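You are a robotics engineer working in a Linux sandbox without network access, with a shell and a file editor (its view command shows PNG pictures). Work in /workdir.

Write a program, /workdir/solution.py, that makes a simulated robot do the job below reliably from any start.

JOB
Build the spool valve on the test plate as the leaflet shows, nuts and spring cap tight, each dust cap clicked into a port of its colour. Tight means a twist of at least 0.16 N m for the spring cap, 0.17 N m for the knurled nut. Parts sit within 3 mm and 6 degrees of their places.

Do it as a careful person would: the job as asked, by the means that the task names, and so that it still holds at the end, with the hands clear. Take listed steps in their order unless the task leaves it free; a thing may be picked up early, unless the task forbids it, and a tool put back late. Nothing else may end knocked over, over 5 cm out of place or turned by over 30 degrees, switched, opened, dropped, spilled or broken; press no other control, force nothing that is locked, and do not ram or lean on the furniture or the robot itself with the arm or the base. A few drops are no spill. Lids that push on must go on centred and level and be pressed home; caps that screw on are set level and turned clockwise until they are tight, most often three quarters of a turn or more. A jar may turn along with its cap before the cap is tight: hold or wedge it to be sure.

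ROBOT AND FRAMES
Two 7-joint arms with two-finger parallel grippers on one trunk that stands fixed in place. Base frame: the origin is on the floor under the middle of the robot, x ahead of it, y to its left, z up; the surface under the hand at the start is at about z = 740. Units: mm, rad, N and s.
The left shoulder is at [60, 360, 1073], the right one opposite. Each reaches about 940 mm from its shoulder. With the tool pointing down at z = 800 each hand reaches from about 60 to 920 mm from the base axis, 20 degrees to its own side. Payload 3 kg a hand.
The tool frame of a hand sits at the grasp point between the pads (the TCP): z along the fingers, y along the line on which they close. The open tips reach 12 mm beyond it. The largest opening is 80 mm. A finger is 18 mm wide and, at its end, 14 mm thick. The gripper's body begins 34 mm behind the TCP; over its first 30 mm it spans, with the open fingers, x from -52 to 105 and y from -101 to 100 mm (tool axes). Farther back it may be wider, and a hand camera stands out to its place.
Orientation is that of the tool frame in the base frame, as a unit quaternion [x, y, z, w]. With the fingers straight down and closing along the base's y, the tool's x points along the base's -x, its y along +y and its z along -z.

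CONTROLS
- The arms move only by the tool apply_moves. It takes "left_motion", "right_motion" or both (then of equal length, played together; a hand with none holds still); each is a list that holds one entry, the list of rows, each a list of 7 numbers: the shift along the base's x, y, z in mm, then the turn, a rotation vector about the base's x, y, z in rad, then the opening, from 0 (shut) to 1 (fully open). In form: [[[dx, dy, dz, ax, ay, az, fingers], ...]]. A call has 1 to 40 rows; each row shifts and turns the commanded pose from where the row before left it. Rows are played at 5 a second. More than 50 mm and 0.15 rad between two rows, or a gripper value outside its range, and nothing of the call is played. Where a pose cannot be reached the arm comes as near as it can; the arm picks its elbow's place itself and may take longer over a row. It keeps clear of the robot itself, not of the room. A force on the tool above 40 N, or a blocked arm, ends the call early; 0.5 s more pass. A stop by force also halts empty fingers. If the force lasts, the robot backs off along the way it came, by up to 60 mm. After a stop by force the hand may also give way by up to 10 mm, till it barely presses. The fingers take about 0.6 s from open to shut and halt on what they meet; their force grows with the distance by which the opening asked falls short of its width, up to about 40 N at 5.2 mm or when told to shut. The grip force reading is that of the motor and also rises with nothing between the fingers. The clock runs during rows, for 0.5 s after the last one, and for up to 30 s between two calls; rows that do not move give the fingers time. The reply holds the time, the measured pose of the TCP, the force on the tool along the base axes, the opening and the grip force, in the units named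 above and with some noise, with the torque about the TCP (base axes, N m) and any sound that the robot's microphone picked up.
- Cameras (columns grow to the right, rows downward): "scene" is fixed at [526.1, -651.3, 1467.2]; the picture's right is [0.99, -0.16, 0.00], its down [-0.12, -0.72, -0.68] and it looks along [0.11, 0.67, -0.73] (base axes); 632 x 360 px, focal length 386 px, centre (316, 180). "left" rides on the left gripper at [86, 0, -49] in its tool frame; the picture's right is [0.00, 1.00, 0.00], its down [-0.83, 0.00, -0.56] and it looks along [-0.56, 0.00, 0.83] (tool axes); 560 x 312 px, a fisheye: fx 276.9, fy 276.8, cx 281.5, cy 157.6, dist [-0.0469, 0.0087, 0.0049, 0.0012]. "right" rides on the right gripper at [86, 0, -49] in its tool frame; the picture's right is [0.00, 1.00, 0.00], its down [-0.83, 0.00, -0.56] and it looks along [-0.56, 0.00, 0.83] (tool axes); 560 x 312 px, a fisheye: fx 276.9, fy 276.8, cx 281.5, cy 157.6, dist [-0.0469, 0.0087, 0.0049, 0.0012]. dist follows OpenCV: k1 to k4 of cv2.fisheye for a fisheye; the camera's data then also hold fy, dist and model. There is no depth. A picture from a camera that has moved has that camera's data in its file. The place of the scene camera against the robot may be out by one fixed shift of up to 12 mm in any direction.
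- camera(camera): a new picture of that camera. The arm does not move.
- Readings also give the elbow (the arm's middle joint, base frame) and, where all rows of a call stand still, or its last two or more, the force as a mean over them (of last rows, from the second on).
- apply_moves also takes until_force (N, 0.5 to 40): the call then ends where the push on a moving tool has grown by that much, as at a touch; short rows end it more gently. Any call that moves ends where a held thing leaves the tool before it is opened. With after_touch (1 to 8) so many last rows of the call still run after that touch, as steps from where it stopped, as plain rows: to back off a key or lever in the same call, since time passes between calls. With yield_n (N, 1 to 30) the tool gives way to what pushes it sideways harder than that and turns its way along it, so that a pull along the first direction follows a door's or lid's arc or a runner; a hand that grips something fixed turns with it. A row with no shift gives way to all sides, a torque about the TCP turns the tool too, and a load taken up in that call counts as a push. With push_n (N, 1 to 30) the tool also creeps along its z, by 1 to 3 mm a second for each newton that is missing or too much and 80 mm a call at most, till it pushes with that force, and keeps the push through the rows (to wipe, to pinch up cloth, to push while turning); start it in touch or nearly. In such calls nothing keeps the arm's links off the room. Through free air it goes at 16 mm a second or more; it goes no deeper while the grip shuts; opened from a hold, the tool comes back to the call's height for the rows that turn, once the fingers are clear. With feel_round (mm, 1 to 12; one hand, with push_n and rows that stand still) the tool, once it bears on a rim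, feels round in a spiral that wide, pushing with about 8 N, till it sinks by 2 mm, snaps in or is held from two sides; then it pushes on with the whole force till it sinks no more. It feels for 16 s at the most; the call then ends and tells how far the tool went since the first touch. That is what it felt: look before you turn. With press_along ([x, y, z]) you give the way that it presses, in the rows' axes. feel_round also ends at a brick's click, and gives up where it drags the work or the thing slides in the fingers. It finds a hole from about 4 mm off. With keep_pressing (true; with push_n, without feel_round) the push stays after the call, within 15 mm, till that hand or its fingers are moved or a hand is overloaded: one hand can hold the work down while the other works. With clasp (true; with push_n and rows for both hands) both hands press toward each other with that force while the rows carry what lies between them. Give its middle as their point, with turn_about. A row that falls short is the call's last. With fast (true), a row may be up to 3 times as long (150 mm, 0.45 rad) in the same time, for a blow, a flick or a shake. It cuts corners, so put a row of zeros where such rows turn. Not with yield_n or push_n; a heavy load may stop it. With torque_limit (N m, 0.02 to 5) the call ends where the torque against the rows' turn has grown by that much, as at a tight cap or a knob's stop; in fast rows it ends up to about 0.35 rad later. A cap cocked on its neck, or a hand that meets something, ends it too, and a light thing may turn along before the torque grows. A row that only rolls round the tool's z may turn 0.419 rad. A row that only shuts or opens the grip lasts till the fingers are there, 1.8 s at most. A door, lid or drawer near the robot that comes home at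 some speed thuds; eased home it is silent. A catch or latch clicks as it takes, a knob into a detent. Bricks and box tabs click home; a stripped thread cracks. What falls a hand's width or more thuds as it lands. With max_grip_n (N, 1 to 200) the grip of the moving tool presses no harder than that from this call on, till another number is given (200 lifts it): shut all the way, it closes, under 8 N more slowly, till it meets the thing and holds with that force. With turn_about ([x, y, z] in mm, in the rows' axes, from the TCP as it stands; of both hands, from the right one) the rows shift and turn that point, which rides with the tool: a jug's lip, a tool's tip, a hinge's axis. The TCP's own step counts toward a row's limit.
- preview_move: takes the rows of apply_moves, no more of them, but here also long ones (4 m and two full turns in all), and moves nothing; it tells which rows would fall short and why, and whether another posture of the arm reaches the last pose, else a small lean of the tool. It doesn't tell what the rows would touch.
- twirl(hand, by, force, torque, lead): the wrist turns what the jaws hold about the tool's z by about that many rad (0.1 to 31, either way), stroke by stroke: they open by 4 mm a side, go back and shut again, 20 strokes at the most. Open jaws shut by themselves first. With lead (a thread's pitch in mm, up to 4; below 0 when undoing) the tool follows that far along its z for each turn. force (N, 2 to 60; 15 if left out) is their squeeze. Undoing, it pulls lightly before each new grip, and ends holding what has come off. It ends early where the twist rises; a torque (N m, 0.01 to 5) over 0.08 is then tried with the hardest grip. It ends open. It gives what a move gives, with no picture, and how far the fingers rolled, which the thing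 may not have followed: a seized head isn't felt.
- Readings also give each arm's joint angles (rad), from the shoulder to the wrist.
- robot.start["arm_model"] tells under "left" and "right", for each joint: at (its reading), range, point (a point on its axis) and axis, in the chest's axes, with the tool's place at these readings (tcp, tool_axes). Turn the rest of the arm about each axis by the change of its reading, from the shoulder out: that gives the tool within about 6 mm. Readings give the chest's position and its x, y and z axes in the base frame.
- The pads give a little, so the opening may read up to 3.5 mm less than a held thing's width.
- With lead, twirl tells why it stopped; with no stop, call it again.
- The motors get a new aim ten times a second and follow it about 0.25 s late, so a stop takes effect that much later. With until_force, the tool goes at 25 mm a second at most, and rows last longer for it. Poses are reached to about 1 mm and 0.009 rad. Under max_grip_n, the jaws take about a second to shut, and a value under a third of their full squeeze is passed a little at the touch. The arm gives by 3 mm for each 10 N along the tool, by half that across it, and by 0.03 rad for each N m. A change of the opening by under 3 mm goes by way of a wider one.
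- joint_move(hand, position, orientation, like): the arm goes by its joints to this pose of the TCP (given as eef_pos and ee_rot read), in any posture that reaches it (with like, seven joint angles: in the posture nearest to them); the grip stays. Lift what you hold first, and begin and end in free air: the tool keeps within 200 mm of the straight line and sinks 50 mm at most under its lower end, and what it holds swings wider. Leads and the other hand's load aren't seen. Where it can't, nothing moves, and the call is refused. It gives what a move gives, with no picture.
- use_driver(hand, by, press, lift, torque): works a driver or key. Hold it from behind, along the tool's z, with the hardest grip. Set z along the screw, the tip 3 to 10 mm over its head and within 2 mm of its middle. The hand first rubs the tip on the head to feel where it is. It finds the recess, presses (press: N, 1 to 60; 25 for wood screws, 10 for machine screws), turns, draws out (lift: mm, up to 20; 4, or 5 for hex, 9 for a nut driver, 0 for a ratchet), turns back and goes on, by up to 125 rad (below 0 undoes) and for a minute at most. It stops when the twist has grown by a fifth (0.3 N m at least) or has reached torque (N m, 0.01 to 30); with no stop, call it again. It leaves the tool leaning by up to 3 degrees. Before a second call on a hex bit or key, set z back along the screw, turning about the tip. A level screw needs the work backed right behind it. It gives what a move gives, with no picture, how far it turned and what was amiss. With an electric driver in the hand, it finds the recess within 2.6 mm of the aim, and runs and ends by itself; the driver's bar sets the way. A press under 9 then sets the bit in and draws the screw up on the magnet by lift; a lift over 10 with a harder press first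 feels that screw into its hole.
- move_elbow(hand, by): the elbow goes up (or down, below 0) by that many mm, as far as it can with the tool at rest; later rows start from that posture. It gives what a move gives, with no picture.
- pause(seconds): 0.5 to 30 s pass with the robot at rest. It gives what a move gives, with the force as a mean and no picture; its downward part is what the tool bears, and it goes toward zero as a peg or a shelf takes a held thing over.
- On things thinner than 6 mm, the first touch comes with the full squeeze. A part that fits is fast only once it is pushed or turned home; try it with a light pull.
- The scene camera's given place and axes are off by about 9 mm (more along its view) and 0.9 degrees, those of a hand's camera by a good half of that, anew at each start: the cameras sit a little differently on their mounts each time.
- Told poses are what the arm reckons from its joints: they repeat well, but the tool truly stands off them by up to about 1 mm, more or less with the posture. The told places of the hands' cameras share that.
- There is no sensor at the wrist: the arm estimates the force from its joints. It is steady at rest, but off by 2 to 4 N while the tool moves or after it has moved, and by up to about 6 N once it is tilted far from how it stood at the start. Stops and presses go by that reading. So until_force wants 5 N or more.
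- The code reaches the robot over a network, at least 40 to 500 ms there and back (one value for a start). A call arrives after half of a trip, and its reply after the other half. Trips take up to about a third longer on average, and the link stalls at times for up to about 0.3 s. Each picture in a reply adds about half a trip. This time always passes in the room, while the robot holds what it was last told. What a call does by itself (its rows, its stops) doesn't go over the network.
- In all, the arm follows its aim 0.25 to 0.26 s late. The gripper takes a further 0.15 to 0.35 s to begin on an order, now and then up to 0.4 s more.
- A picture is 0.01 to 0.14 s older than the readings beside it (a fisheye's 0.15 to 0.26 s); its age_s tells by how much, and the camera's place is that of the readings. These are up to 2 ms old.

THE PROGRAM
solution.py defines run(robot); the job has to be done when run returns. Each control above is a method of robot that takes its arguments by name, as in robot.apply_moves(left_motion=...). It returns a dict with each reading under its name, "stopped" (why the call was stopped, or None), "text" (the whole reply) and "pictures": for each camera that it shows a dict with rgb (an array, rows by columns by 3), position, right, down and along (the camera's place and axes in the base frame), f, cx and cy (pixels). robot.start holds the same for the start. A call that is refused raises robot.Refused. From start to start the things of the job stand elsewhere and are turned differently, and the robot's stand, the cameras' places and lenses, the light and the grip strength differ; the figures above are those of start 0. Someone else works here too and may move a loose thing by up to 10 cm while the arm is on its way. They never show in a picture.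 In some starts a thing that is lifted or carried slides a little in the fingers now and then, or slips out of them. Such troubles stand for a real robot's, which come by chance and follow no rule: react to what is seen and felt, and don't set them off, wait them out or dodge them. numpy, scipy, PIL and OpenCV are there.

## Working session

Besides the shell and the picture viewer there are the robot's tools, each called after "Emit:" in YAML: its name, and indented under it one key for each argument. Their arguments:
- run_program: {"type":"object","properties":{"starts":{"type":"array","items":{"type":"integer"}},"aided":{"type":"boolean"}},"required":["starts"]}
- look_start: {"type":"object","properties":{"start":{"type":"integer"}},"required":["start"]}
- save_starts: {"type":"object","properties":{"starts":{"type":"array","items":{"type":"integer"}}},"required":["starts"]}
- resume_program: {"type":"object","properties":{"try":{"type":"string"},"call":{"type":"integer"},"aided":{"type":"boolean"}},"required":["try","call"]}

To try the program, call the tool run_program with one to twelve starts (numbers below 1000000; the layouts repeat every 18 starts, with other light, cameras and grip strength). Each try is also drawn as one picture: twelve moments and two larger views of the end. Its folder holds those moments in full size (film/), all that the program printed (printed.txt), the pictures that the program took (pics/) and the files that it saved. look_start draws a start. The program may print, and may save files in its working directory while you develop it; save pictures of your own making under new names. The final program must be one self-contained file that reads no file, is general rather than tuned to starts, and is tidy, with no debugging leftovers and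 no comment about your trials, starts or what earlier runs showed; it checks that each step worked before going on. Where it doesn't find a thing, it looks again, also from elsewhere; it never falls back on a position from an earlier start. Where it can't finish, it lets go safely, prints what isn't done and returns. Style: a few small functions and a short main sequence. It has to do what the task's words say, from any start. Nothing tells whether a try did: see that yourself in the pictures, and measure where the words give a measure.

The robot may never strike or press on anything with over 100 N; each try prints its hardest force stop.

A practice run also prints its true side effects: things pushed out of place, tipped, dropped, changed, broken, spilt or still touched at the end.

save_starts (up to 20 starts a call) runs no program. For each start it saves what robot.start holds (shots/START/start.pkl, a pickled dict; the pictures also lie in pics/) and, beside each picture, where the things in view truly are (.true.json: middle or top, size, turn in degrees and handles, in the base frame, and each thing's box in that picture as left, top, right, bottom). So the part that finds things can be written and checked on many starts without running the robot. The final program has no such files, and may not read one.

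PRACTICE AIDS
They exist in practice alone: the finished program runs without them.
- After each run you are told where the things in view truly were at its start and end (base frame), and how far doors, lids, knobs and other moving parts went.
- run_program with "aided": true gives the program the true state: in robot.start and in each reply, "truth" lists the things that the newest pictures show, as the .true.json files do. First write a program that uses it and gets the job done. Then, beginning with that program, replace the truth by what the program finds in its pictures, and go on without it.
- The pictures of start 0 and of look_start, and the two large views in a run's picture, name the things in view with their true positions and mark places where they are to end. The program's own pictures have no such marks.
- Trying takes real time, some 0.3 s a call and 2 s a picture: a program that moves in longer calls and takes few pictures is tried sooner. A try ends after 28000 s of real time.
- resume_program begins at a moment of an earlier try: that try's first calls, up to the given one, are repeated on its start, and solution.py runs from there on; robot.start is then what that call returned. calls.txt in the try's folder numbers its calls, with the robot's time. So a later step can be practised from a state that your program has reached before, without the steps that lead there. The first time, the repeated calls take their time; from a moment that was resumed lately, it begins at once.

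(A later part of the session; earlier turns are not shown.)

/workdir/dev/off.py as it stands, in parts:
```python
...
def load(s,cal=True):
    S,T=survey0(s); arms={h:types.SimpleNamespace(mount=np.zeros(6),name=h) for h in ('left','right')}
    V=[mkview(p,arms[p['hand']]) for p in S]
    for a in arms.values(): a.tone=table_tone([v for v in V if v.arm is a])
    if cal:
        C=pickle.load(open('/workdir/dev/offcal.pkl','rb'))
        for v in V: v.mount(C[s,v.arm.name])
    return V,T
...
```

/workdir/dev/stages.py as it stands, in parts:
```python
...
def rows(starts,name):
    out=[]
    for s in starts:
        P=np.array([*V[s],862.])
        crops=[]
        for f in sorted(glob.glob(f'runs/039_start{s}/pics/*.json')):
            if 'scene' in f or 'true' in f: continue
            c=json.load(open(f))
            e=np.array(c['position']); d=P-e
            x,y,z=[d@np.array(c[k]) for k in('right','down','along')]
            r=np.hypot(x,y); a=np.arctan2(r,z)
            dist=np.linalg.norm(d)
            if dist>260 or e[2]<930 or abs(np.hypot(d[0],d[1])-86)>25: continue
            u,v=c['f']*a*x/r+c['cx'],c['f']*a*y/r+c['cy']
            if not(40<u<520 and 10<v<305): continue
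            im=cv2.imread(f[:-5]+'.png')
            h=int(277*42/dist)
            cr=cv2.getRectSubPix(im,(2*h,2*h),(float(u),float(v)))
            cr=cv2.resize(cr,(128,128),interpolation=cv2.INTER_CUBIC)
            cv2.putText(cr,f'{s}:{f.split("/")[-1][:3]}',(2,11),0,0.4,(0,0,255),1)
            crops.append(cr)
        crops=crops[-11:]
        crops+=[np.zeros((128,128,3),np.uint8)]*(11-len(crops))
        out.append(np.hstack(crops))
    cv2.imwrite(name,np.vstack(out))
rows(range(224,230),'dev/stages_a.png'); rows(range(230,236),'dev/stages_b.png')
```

Emit:
run_program:
  starts: [236,237,238,239,240,241,242,243,244,245,246,247]

```text
start 236: the program ran to its end; ended at 1404 s after 702 calls; force stops 0; side effects: none; picture: runs/044_start236/film.png
truly, at the start (base frame, mm): valve body middle [685.0, 189.0, 779.0], turned -43.0 degrees; bronze sleeve middle [770.0, 35.0, 784.0], turned 6.0 degrees; passed spool middle [445.0, 274.0, 790.0], turned -114.0 degrees; spring seat middle [538.0, -131.0, 750.0], turned -31.0 degrees; coil spring middle [654.0, 320.0, 753.0], turned -125.0 degrees; spring cap middle [721.0, -195.0, 775.0], turned -6.0 degrees; knurled nut middle [401.0, -95.0, 748.0], turned 42.0 degrees; knurled nut middle [414.0, -300.0, 748.0], turned 71.0 degrees; red dust cap middle [643.0, -391.0, 751.0], turned -15.0 degrees; yellow dust cap middle [666.0, -147.0, 751.0], turned -139.0 degrees; yellow dust cap middle [483.0, -82.0, 751.0], turned -87.0 degrees; green dust cap middle [508.0, -247.0, 751.0], turned 140.0 degrees; plug holder middle [561.0, -305.0, 750.0], turned -90.0 degrees; leaflet middle [911.0, -37.0, 873.0], turned -89.0 degrees
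truly, at the end (base frame, mm): valve body middle [651.0, -29.0, 804.0], turned -90.0 degrees; spring cap middle [651.0, -29.0, 868.0], turned 10.0 degrees; knurled nut middle [651.0, -88.0, 783.0], turned 21.0 degrees; knurled nut middle [651.0, 28.0, 783.0], turned 95.0 degrees; red dust cap middle [581.0, 45.0, 767.0], turned 30.0 degrees; yellow dust cap middle [581.0, -55.0, 767.0], turned -171.0 degrees; yellow dust cap middle [581.0, -5.0, 767.0], turned -49.0 degrees; green dust cap middle [581.0, -105.0, 767.0], turned -145.0 degrees; plug holder middle [561.0, -305.0, 750.0], turned -90.0 degrees
Mishap: the fingers did not shut on the yellow.
The valve is built.

start 237: the program ran to its end; ended at 1956 s after 806 calls; force stops 0; side effects: none; picture: runs/044_start237/film.png
truly, at the start (base frame, mm): valve body middle [591.0, 190.0, 779.0], turned 30.0 degrees; bronze sleeve middle [770.0, 164.0, 784.0], turned 68.0 degrees; passed spool middle [484.0, 228.0, 790.0], turned -60.0 degrees; spring seat middle [780.0, -1.0, 750.0], turned -128.0 degrees; coil spring middle [735.0, 310.0, 753.0], turned 116.0 degrees; spring cap middle [766.0, -352.0, 775.0], turned -121.0 degrees; knurled nut middle [632.0, -300.0, 748.0], turned -150.0 degrees; knurled nut middle [427.0, -175.0, 748.0], turned -82.0 degrees; red dust cap middle [755.0, -219.0, 751.0], turned -122.0 degrees; yellow dust cap middle [707.0, -65.0, 751.0], turned 99.0 degrees; yellow dust cap middle [490.0, -345.0, 751.0], turned 161.0 degrees; green dust cap middle [709.0, 9.0, 751.0], turned -127.0 degrees; plug holder middle [561.0, -255.0, 750.0], turned -90.0 degrees; leaflet middle [944.0, 67.0, 873.0], turned -85.0 degrees
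truly, at the end (base frame, mm): valve body middle [651.0, 19.0, 804.0], turned 90.0 degrees; bronze sleeve middle [651.0, 19.0, 809.0], turned 46.0 degrees; spring seat middle [651.0, 20.0, 868.0], turned -136.0 degrees; coil spring middle [652.0, 20.0, 883.0], turned 93.0 degrees; spring cap middle [651.0, 19.0, 868.0], turned -90.0 degrees; knurled nut middle [651.0, 78.0, 783.0], turned -58.0 degrees; knurled nut middle [651.0, -38.0, 783.0], turned 76.0 degrees; red dust cap middle [581.0, 95.0, 767.0], turned -93.0 degrees; yellow dust cap middle [581.0, -5.0, 767.0], turned -111.0 degrees; yellow dust cap middle [581.0, 45.0, 767.0], turned -110.0 degrees; green dust cap middle [581.0, -55.0, 767.0], turned 129.0 degrees; plug holder middle [561.0, -255.0, 750.0], turned -90.0 degrees
Mishap: the nut has slipped.
Mishap: the fingers did not shut on the nut.
Mishap: the spool does not go in.
The valve is built.

start 238: the program ran to its end; ended at 1307 s after 590 calls; force stops 0; side effects: none; picture: runs/044_start238/film.png
truly, at the start (base frame, mm): valve body middle [822.0, -30.0, 779.0], turned -83.0 degrees; bronze sleeve middle [654.0, 164.0, 784.0], turned -4.0 degrees; passed spool middle [725.0, 168.0, 790.0], turned -115.0 degrees; spring seat middle [812.0, 257.0, 750.0], turned 38.0 degrees; coil spring middle [567.0, 21.0, 753.0], turned -30.0 degrees; spring cap middle [805.0, -389.0, 775.0], turned -128.0 degrees; knurled nut middle [514.0, -335.0, 748.0], turned -87.0 degrees; knurled nut middle [577.0, -90.0, 748.0], turned -33.0 degrees; red dust cap middle [760.0, -123.0, 751.0], turned 176.0 degrees; yellow dust cap middle [587.0, 80.0, 751.0], turned 110.0 degrees; yellow dust cap middle [674.0, -274.0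, 751.0], turned -179.0 degrees; green dust cap middle [823.0, -284.0, 751.0], turned -149.0 degrees; plug holder middle [611.0, -305.0, 750.0], turned -90.0 degrees
truly, at the end (base frame, mm): valve body middle [700.0, -30.0, 804.0], turned -90.0 degrees; spring cap middle [700.0, -30.0, 868.0], turned -94.0 degrees; knurled nut middle [701.0, 28.0, 783.0], turned -56.0 degrees; knurled nut middle [701.0, -88.0, 783.0], turned -135.0 degrees; red dust cap middle [631.0, 45.0, 767.0], turned -86.0 degrees; yellow dust cap middle [631.0, -55.0, 767.0], turned 20.0 degrees; yellow dust cap middle [631.0, -5.0, 767.0], turned -69.0 degrees; green dust cap middle [631.0, -105.0, 767.0], turned -126.0 degrees; plug holder middle [611.0, -305.0, 750.0], turned -90.0 degrees
The valve is built.

start 239: the program ran to its end; ended at 1630 s after 787 calls; force stops 0; side effects: none; picture: runs/044_start239/film.png
truly, at the start (base frame, mm): valve body middle [475.0, 217.0, 779.0], turned 143.0 degrees; bronze sleeve middle [765.0, 59.0, 784.0], turned -172.0 degrees; passed spool middle [653.0, 240.0, 790.0], turned -79.0 degrees; spring seat middle [772.0, 120.0, 750.0], turned 30.0 degrees; coil spring middle [848.0, 58.0, 753.0], turned 158.0 degrees; spring cap middle [811.0, -9.0, 775.0], turned 148.0 degrees; knurled nut middle [860.0, -151.0, 748.0], turned 170.0 degrees; knurled nut middle [502.0, -314.0, 748.0], turned 119.0 degrees; red dust cap middle [799.0, -290.0, 751.0], turned 113.0 degrees; yellow dust cap middle [740.0, -193.0, 751.0], turned -106.0 degrees; yellow dust cap middle [530.0, -402.0, 751.0], turned -33.0 degrees; green dust cap middle [658.0, -446.0, 751.0], turned 148.0 degrees; plug holder middle [611.0,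 -305.0, 750.0], turned -90.0 degrees
truly, at the end (base frame, mm): valve body middle [701.0, -30.0, 804.0], turned 90.0 degrees; spring cap middle [701.0, -30.0, 868.0], turned 82.0 degrees; knurled nut middle [701.0, 28.0, 783.0], turned -112.0 degrees; knurled nut middle [701.0, -88.0, 783.0], turned -22.0 degrees; red dust cap middle [631.0, 45.0, 767.0], turned 150.0 degrees; yellow dust cap middle [631.0, -55.0, 767.0], turned -106.0 degrees; yellow dust cap middle [631.0, -5.0, 767.0], turned 50.0 degrees; green dust cap middle [631.0, -105.0, 767.0], turned 150.0 degrees; plug holder middle [611.0, -305.0, 750.0], turned -90.0 degrees
Mishap: the fingers did not shut on the cap.
The valve is built.

start 240: the program ran to its end; ended at 1425 s after 690 calls; force stops 0; side effects: none; picture: runs/044_start240/film.png
truly, at the start (base frame, mm): valve body middle [737.0, 297.0, 779.0], turned 81.0 degrees; bronze sleeve middle [652.0, 115.0, 784.0], turned 71.0 degrees; passed spool middle [651.0, 337.0, 790.0], turned -93.0 degrees; spring seat middle [584.0, 172.0, 750.0], turned 85.0 degrees; coil spring middle [495.0, -23.0, 753.0], turned 27.0 degrees; spring cap middle [772.0, -150.0, 775.0], turned -10.0 degrees; knurled nut middle [836.0, -207.0, 748.0], turned -35.0 degrees; knurled nut middle [498.0, -324.0, 748.0], turned 85.0 degrees; red dust cap middle [825.0, -133.0, 751.0], turned -8.0 degrees; yellow dust cap middle [834.0, -13.0, 751.0], turned 73.0 degrees; yellow dust cap middle [744.0, -243.0, 751.0], turned -10.0 degrees; green dust cap middle [613.0, -146.0, 751.0], turned -44.0 degrees; plug holder middle [611.0, -305.0, 750.0], turned -90.0 degrees
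truly, at the end (base frame, mm): valve body middle [701.0, -30.0, 804.0], turned 90.0 degrees; spring cap middle [701.0, -30.0, 868.0], turned 5.0 degrees; knurled nut middle [701.0, -88.0, 783.0], turned 90.0 degrees; knurled nut middle [701.0, 28.0, 783.0], turned 112.0 degrees; red dust cap middle [631.0, 45.0, 767.0], turned -32.0 degrees; yellow dust cap middle [631.0, -55.0, 767.0], turned 52.0 degrees; yellow dust cap middle [631.0, -5.0, 767.0], turned 57.0 degrees; green dust cap middle [631.0, -105.0, 767.0], turned -74.0 degrees; plug holder middle [611.0, -305.0, 750.0], turned -90.0 degrees
Mishap: the fingers did not shut on the yellow.
The valve is built.

start 241: the program ran to its end; ended at 1268 s after 640 calls; force stops 0; side effects: none; picture: runs/044_start241/film.png
truly, at the start (base frame, mm): valve body middle [715.0, 339.0, 779.0], turned 20.0 degrees; bronze sleeve middle [660.0, 98.0, 784.0], turned -116.0 degrees; passed spool middle [627.0, 176.0, 790.0], turned -122.0 degrees; spring seat middle [532.0, -150.0, 750.0], turned 93.0 degrees; coil spring middle [478.0, -40.0, 753.0], turned 63.0 degrees; spring cap middle [707.0, -271.0, 775.0], turned -105.0 degrees; knurled nut middle [805.0, -55.0, 748.0], turned -27.0 degrees; knurled nut middle [774.0, -334.0, 748.0], turned -34.0 degrees; red dust cap middle [785.0, -392.0, 751.0], turned 115.0 degrees; yellow dust cap middle [704.0, -477.0, 751.0], turned 82.0 degrees; yellow dust cap middle [752.0, -125.0, 751.0], turned -169.0 degrees; green dust cap middle [797.0, -269.0, 751.0], turned -31.0 degrees; plug holder middle [611.0, -355.0, 750.0], turned -90.0 degrees
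truly, at the end (base frame, mm): valve body middle [701.0, -80.0, 804.0], turned -90.0 degrees; bronze sleeve middle [701.0, -80.0, 809.0], turned -122.0 degrees; passed spool middle [702.0, -80.0, 815.0], turned -137.0 degrees; spring seat middle [701.0, -81.0, 868.0], turned 101.0 degrees; coil spring middle [701.0, -81.0, 883.0], turned 56.0 degrees; spring cap middle [701.0, -80.0, 868.0], turned -83.0 degrees; knurled nut middle [701.0, -138.0, 783.0], turned -93.0 degrees; knurled nut middle [701.0, -22.0, 783.0], turned -52.0 degrees; red dust cap middle [631.0, -5.0, 767.0], turned 161.0 degrees; yellow dust cap middle [631.0, -55.0, 767.0], turned 165.0 degrees; yellow dust cap middle [631.0, -105.0, 767.0], turned -109.0 degrees; green dust cap middle [631.0, -155.0, 767.0], turned -6.0 degrees; plug holder middle [611.0, -355.0, 750.0], turned -90.0 degrees
The valve is built.

start 242: the program ran to its end; ended at 1294 s after 646 calls; force stops 0; side effects: none; picture: runs/044_start242/film.png
truly, at the start (base frame, mm): valve body middle [815.0, 353.0, 779.0], turned 142.0 degrees; bronze sleeve middle [552.0, 366.0, 784.0], turned -111.0 degrees; passed spool middle [629.0, 409.0, 790.0], turned -127.0 degrees; spring seat middle [548.0, 112.0, 750.0], turned -107.0 degrees; coil spring middle [578.0, 256.0, 753.0], turned -170.0 degrees; spring cap middle [806.0, 139.0, 775.0], turned -130.0 degrees; knurled nut middle [500.0, -164.0, 748.0], turned 103.0 degrees; knurled nut middle [759.0, -154.0, 748.0], turned -51.0 degrees; red dust cap middle [640.0, -225.0, 751.0], turned 171.0 degrees; yellow dust cap middle [837.0, -28.0, 751.0], turned -18.0 degrees; yellow dust cap middle [545.0, -186.0, 751.0], turned -71.0 degrees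; green dust cap middle [700.0, -70.0, 751.0], turned 71.0 degrees; plug holder middle [611.0, -105.0, 750.0], turned -90.0 degrees
truly, at the end (base frame, mm): valve body middle [701.0, 170.0, 804.0], turned 90.0 degrees; spring cap middle [701.0, 170.0, 868.0], turned -130.0 degrees; knurled nut middle [701.0, 112.0, 783.0], turned 69.0 degrees; knurled nut middle [701.0, 228.0, 783.0], turned 132.0 degrees; red dust cap middle [631.0, 245.0, 767.0], turned -168.0 degrees; yellow dust cap middle [631.0, 145.0, 767.0], turned 4.0 degrees; yellow dust cap middle [631.0, 195.0, 767.0], turned -122.0 degrees; green dust cap middle [631.0, 95.0, 767.0], turned 79.0 degrees
The valve is built.

start 243: the program ran to its end; ended at 1429 s after 667 calls; force stops 0; side effects: none; picture: runs/044_start243/film.png
truly, at the start (base frame, mm): valve body middle [577.0, 411.0, 779.0], turned 8.0 degrees; bronze sleeve middle [693.0, 350.0, 784.0], turned 54.0 degrees; passed spool middle [492.0, 282.0, 790.0], turned -123.0 degrees; spring seat middle [708.0, -144.0, 750.0], turned -117.0 degrees; coil spring middle [581.0, 228.0, 753.0], turned 93.0 degrees; spring cap middle [356.0, -233.0, 775.0], turned -7.0 degrees; knurled nut middle [742.0, 0.0, 748.0], turned -37.0 degrees; knurled nut middle [495.0, -331.0, 748.0], turned 91.0 degrees; red dust cap middle [465.0, -237.0, 751.0], turned -74.0 degrees; yellow dust cap middle [537.0, 135.0, 751.0], turned 167.0 degrees; yellow dust cap middle [637.0, -362.0, 751.0], turned 37.0 degrees; green dust cap middle [732.0, 60.0, 751.0], turned -123.0 degrees; plug holder middle [561.0, -255.0, 750.0], turned -90.0 degrees
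truly, at the end (base frame, mm): valve body middle [651.0, 20.0, 804.0], turned -90.0 degrees; spring cap middle [651.0, 20.0, 868.0], turned -4.0 degrees; knurled nut middle [651.0, -38.0, 783.0], turned -87.0 degrees; knurled nut middle [651.0, 78.0, 783.0], turned 153.0 degrees; red dust cap middle [581.0, 95.0, 767.0], turned -43.0 degrees; yellow dust cap middle [581.0, -5.0, 767.0], turned 85.0 degrees; yellow dust cap middle [581.0, 45.0, 767.0], turned 129.0 degrees; green dust cap middle [581.0, -55.0, 767.0], turned -5.0 degrees; plug holder middle [561.0, -255.0, 750.0], turned -90.0 degrees
Mishap: the sleeve has slipped.
Mishap: the cap has slipped.
The valve is built.

start 244: the program ran to its end; ended at 1364 s after 602 calls; force stops 0; side effects: none; picture: runs/044_start244/film.png
truly, at the start (base frame, mm): valve body middle [797.0, 244.0, 779.0], turned 172.0 degrees; bronze sleeve middle [616.0, 326.0, 784.0], turned 106.0 degrees; passed spool middle [552.0, 266.0, 790.0], turned -111.0 degrees; spring seat middle [599.0, 175.0, 750.0], turned -99.0 degrees; coil spring middle [801.0, 343.0, 753.0], turned 126.0 degrees; spring cap middle [761.0, 126.0, 775.0], turned 128.0 degrees; knurled nut middle [424.0, -191.0, 748.0], turned -66.0 degrees; knurled nut middle [475.0, -114.0, 748.0], turned -16.0 degrees; red dust cap middle [741.0, -195.0, 751.0], turned 179.0 degrees; yellow dust cap middle [719.0, -158.0, 751.0], turned 82.0 degrees; yellow dust cap middle [755.0, -132.0, 751.0], turned 9.0 degrees; green dust cap middle [557.0, 25.0, 751.0], turned 155.0 degrees; plug holder middle [611.0, -255.0, 750.0], turned -90.0 degrees
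truly, at the end (base frame, mm): valve body middle [701.0, 20.0, 804.0], turned 90.0 degrees; spring cap middle [701.0, 20.0, 868.0], turned 136.0 degrees; knurled nut middle [701.0, 78.0, 783.0], turned -67.0 degrees; knurled nut middle [701.0, -38.0, 783.0], turned -27.0 degrees; red dust cap middle [631.0, 95.0, 767.0], turned 171.0 degrees; yellow dust cap middle [631.0, 45.0, 767.0], turned 154.0 degrees; yellow dust cap middle [631.0, -5.0, 767.0], turned -6.0 degrees; green dust cap middle [631.0, -55.0, 767.0], turned -160.0 degrees; plug holder middle [611.0, -255.0, 750.0], turned -90.0 degrees
The valve is built.

start 245: the program ran to its end; ended at 1525 s after 690 calls; force stops 0; side effects: none; picture: runs/044_start245/film.png
truly, at the start (base frame, mm): valve body middle [594.0, 146.0, 779.0], turned 40.0 degrees; bronze sleeve middle [566.0, 422.0, 784.0], turned 106.0 degrees; passed spool middle [529.0, 271.0, 790.0], turned -122.0 degrees; spring seat middle [734.0, -68.0, 750.0], turned -66.0 degrees; coil spring middle [616.0, 298.0, 753.0], turned 157.0 degrees; spring cap middle [389.0, -311.0, 775.0], turned 82.0 degrees; knurled nut middle [472.0, 29.0, 748.0], turned 165.0 degrees; knurled nut middle [726.0, -135.0, 748.0], turned -62.0 degrees; red dust cap middle [519.0, -170.0, 751.0], turned 146.0 degrees; yellow dust cap middle [494.0, -108.0, 751.0], turned 100.0 degrees; yellow dust cap middle [626.0, -359.0, 751.0], turned -136.0 degrees; green dust cap middle [729.0, -181.0, 751.0], turned 178.0 degrees; plug holder middle [561.0, -305.0, 750.0], turned -90.0 degrees
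truly, at the end (base frame, mm): valve body middle [651.0, -29.0, 804.0], turned 90.0 degrees; bronze sleeve middle [651.0, -29.0, 809.0], turned 69.0 degrees; spring seat middle [651.0, -29.0, 868.0], turned -5.0 degrees; coil spring middle [651.0, -29.0, 883.0], turned 135.0 degrees; spring cap middle [651.0, -29.0, 868.0], turned 105.0 degrees; knurled nut middle [651.0, -88.0, 783.0], turned 61.0 degrees; knurled nut middle [651.0, 28.0, 783.0], turned -119.0 degrees; red dust cap middle [581.0, 45.0, 767.0], turned 146.0 degrees; yellow dust cap middle [581.0, -5.0, 767.0], turned 123.0 degrees; yellow dust cap middle [581.0, -55.0, 767.0], turned -107.0 degrees; green dust cap middle [581.0, -105.0, 767.0], turned -175.0 degrees; plug holder middle [561.0, -305.0, 750.0], turned -90.0 degrees
Mishap: the fingers did not shut on the nut.
The valve is built.

start 246: the program ran to its end; ended at 1426 s after 648 calls; force stops 0; side effects: none; picture: runs/044_start246/film.png
truly, at the start (base frame, mm): valve body middle [735.0, 199.0, 779.0], turned 121.0 degrees; bronze sleeve middle [794.0, 5.0, 784.0], turned 21.0 degrees; passed spool middle [633.0, 293.0, 790.0], turned -121.0 degrees; spring seat middle [518.0, -193.0, 750.0], turned -44.0 degrees; coil spring middle [425.0, 192.0, 753.0], turned -135.0 degrees; spring cap middle [751.0, -283.0, 775.0], turned 152.0 degrees; knurled nut middle [570.0, -91.0, 748.0], turned 14.0 degrees; knurled nut middle [800.0, -45.0, 748.0], turned 177.0 degrees; red dust cap middle [659.0, -414.0, 751.0], turned -108.0 degrees; yellow dust cap middle [669.0, -195.0, 760.0], turned -156.0 degrees; yellow dust cap middle [564.0, -473.0, 751.0], turned -86.0 degrees; green dust cap middle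 [824.0, -148.0, 751.0], turned 173.0 degrees; plug holder middle [611.0, -355.0, 750.0], turned -90.0 degrees
truly, at the end (base frame, mm): valve body middle [701.0, -81.0, 804.0], turned 90.0 degrees; bronze sleeve middle [701.0, -81.0, 809.0], turned 92.0 degrees; spring seat middle [701.0, -81.0, 868.0], turned -36.0 degrees; coil spring middle [702.0, -81.0, 883.0], turned -143.0 degrees; spring cap middle [701.0, -81.0, 868.0], turned 175.0 degrees; knurled nut middle [701.0, -22.0, 783.0], turned 67.0 degrees; knurled nut middle [701.0, -138.0, 783.0], turned 44.0 degrees; red dust cap middle [631.0, -5.0, 767.0], turned -17.0 degrees; yellow dust cap middle [631.0, -105.0, 767.0], turned 176.0 degrees; yellow dust cap middle [631.0, -55.0, 767.0], turned -3.0 degrees; green dust cap middle [631.0, -155.0, 767.0], turned 165.0 degrees; plug holder middle [611.0, -355.0, 750.0], turned -90.0 degrees
The valve is built.

start 247: the program ran to its end; ended at 1633 s after 792 calls; force stops 0; side effects: none; picture: runs/044_start247/film.png
truly, at the start (base frame, mm): valve body middle [629.0, 11.0, 779.0], turned -89.0 degrees; bronze sleeve middle [723.0, 96.0, 784.0], turned -31.0 degrees; passed spool middle [759.0, 242.0, 790.0], turned -96.0 degrees; spring seat middle [870.0, 271.0, 750.0], turned 127.0 degrees; coil spring middle [675.0, 216.0, 753.0], turned -79.0 degrees; spring cap middle [864.0, -237.0, 775.0], turned 61.0 degrees; knurled nut middle [571.0, -176.0, 748.0], turned 107.0 degrees; knurled nut middle [844.0, -112.0, 748.0], turned 45.0 degrees; red dust cap middle [592.0, -459.0, 751.0], turned -121.0 degrees; yellow dust cap middle [766.0, -233.0, 750.0], turned 139.0 degrees; yellow dust cap middle [561.0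, -259.0, 751.0], turned 105.0 degrees; green dust cap middle [805.0, -167.0, 751.0], turned -28.0 degrees; plug holder middle [714.0, -359.0, 750.0], turned -118.0 degrees
truly, at the end (base frame, mm): valve body middle [751.0, -80.0, 804.0], turned -90.0 degrees; bronze sleeve middle [751.0, -80.0, 809.0], turned -16.0 degrees; passed spool middle [751.0, -80.0, 815.0], turned -104.0 degrees; spring seat middle [751.0, -81.0, 868.0], turned 83.0 degrees; coil spring middle [751.0, -81.0, 883.0], turned -63.0 degrees; spring cap middle [751.0, -80.0, 868.0], turned 135.0 degrees; knurled nut middle [751.0, -138.0, 783.0], turned -43.0 degrees; knurled nut middle [751.0, -22.0, 783.0], turned 81.0 degrees; red dust cap middle [681.0, -5.0, 767.0], turned -68.0 degrees; yellow dust cap middle [681.0, -105.0, 767.0], turned -125.0 degrees; yellow dust cap middle [681.0, -55.0, 767.0], turned 164.0 degrees; green dust cap middle [681.0, -155.0, 767.0], turned 55.0 degrees; plug holder middle [714.0, -359.0, 750.0], turned -118.0 degrees
The valve is built.
```

```bash
cd /workdir && sed -i 's/^V=.*/V={236:(651,-29),237:(651,19),238:(700,-30),239:(701,-30),240:(701,-30),241:(701,-80),242:(701,170),243:(651,20),244:(701,20),245:(651,-29),246:(701,-81),247:(751,-80)}/; s/039_start/044_start/; s/range(224,230)/range(236,242)/; s/range(230,236)/range(242,248)/; s/-11:/-12:/; s/(11-len/(12-len/' dev/stages.py && python3 dev/stages.py && cmp solution.py runs/044_start237/solution.py && echo same
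```

```text
same
```

View /workdir/dev/stages_a.png

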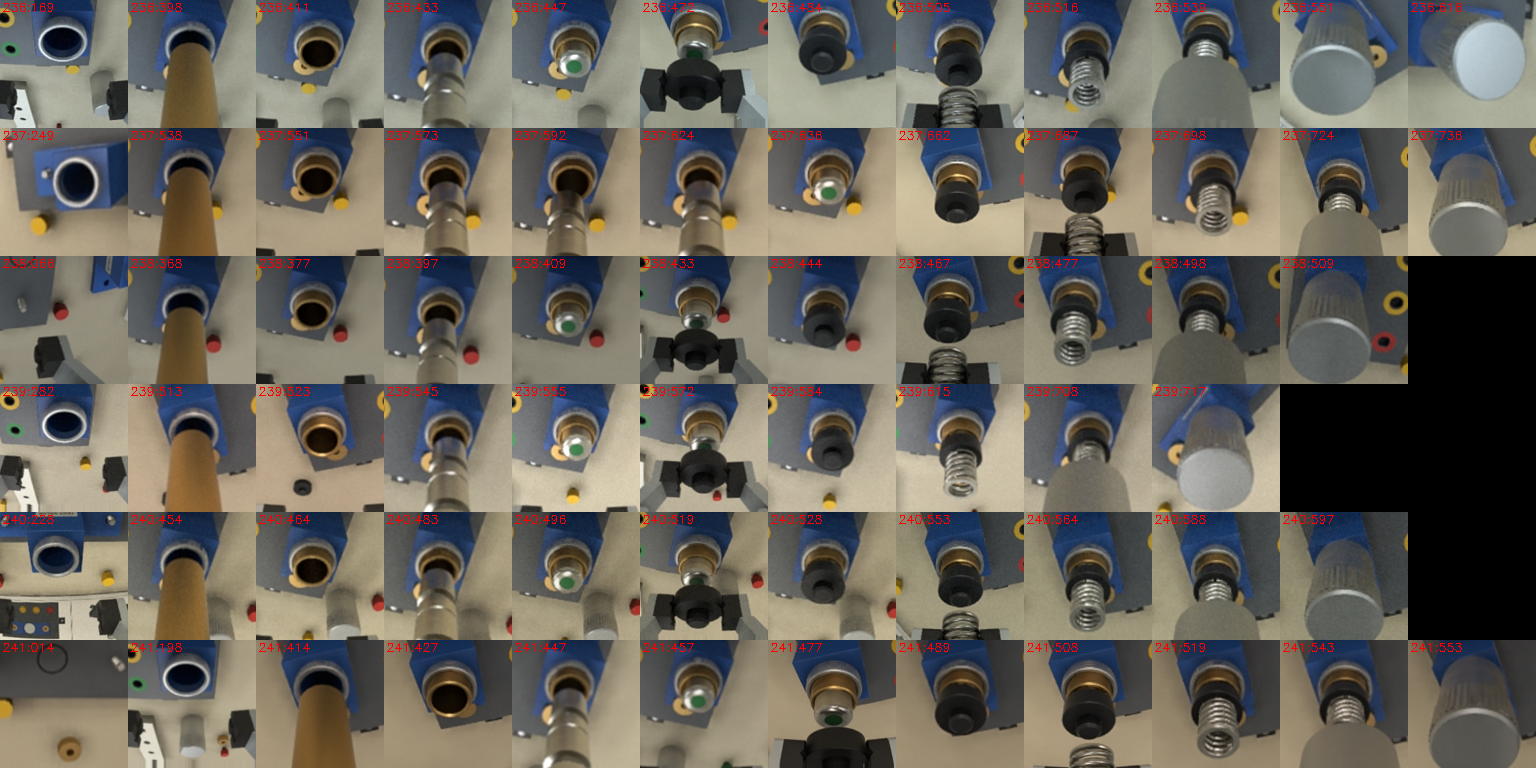

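View /workdir/dev/stages_b.png

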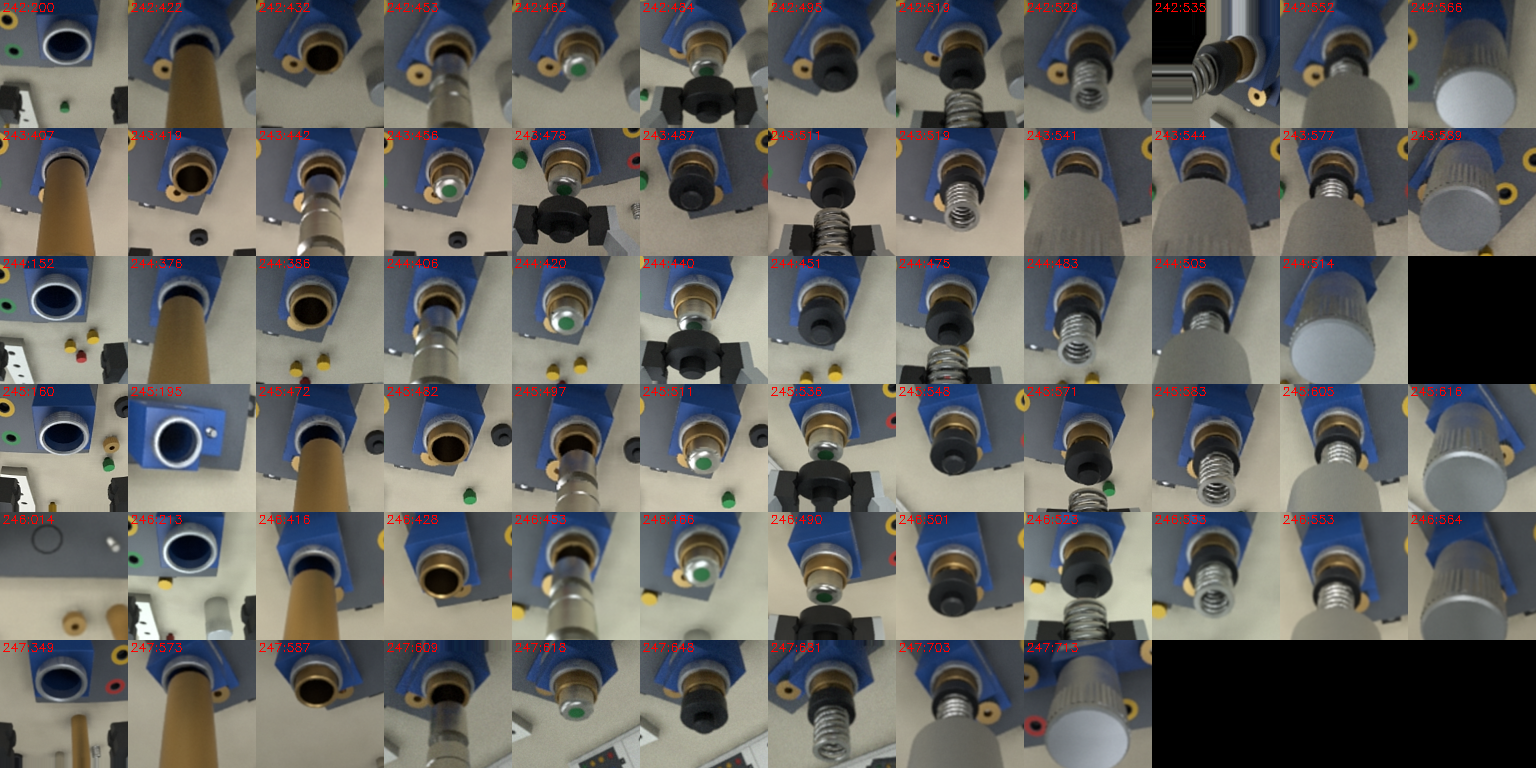

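View /workdir/runs/044_start237/film.png

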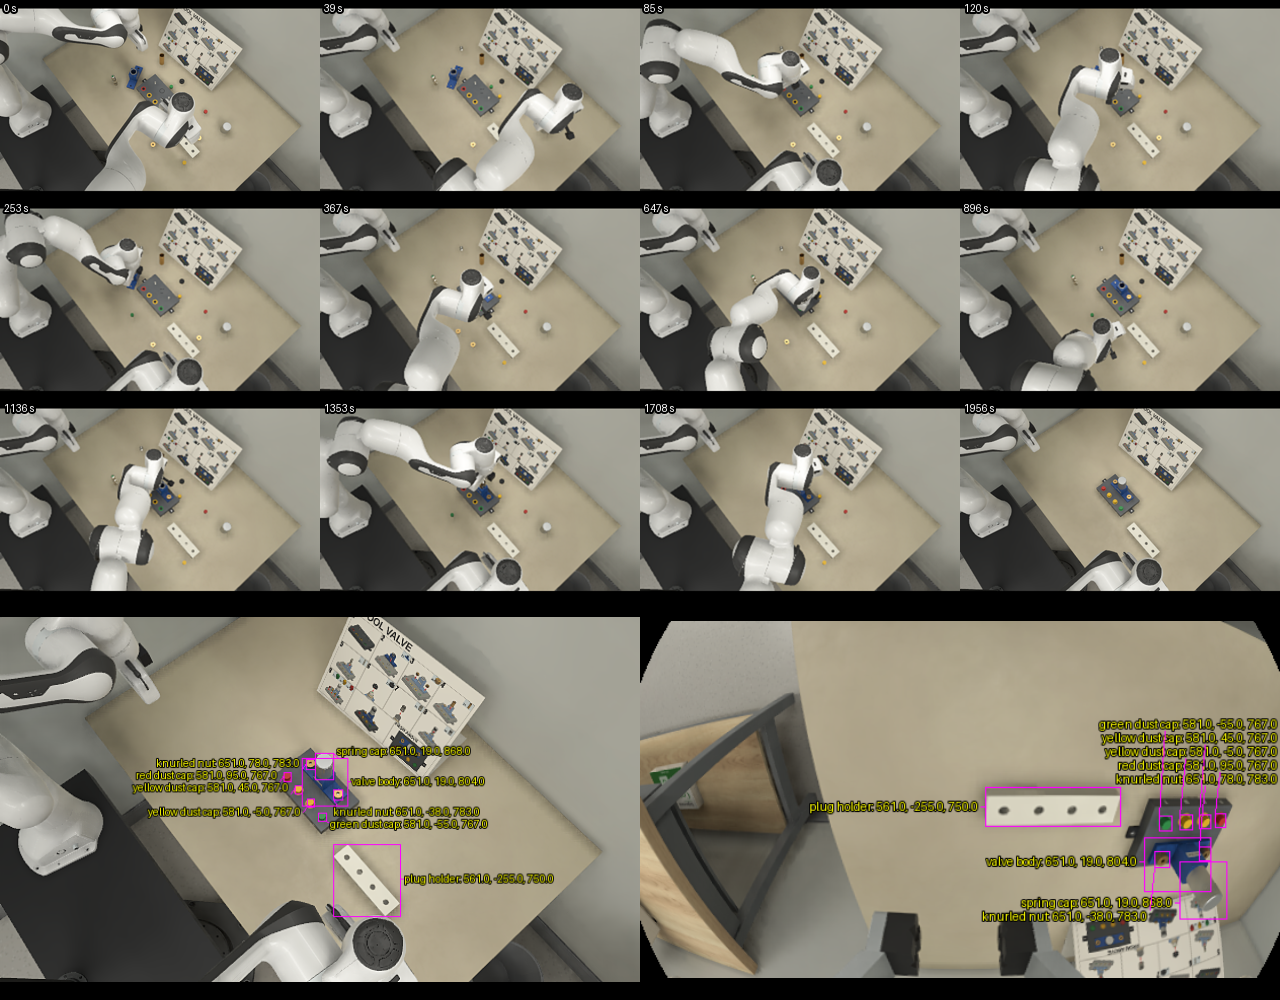

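```bash
cd /workdir && python3 - <<'EOF'
import cv2, numpy as np, glob, json
rows=[]
def tile(f,s):
    im=cv2.resize(cv2.imread(f[:-5]+'.png'),(364,203),interpolation=cv2.INTER_AREA); cv2.putText(im,f'{s} {f.split("/")[-1][:-5]}',(5,15),0,0.5,(0,0,255),1); return im
for s in (236,237,239,240,245):
    fs=sorted(glob.glob(f'runs/044_start{s}/pics/*.json'))
    P=[np.array(json.load(open(f))['position']) for f in fs]
    for k,(f,p) in enumerate(zip(fs,P)):
        if k>8 and np.linalg.norm(p-[374,340,1053])<10:
            print(s,f)
            rows.append([tile(g,s) for g in fs[k-2:k]])
            if s==237: print([(g.split('/')[-1][:-5],q.round().tolist()) for g,q in zip(fs[k-9:k],P[k-9:k])]); extra=[tile(g,s) for g in fs[k-8:k-2]]
tiles=[t for r in rows for t in r]+extra
tiles+=[np.zeros_like(tiles[0])]*(-len(tiles)%4)
cv2.imwrite('dev/miss.png',np.vstack([np.hstack(tiles[i:i+4]) for i in range(0,len(tiles),4)]))
EOF
```

```text
236 runs/044_start236/pics/609_left.json
237 runs/044_start237/pics/239_left.json
[('147_left', [548.0, 263.0, 849.0]), ('157_left', [563.0, 19.0, 908.0]), ('169_left', [563.0, 19.0, 944.0]), ('178_right', [550.0, -325.0, 887.0]), ('186_right', [549.0, -324.0, 807.0]), ('192_right', [622.0, 9.0, 867.0]), ('195_right', [622.0, 9.0, 875.0]), ('216_left', [422.0, 14.0, 888.0]), ('225_left', [422.0, 14.0, 809.0])]
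239 runs/044_start239/pics/647_left.json
240 runs/044_start240/pics/156_left.json
245 runs/044_start245/pics/187_left.json
```

View /workdir/dev/miss.png

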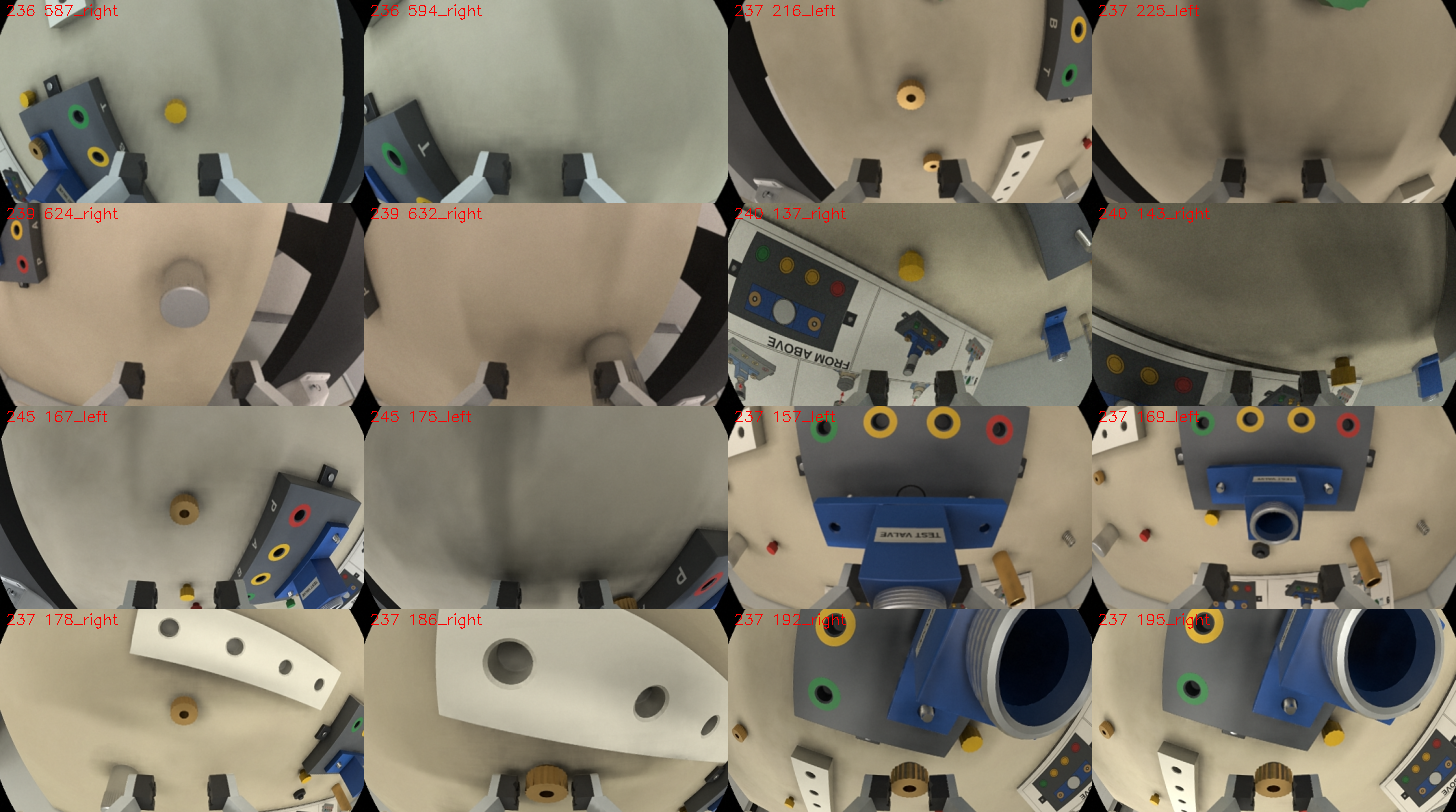

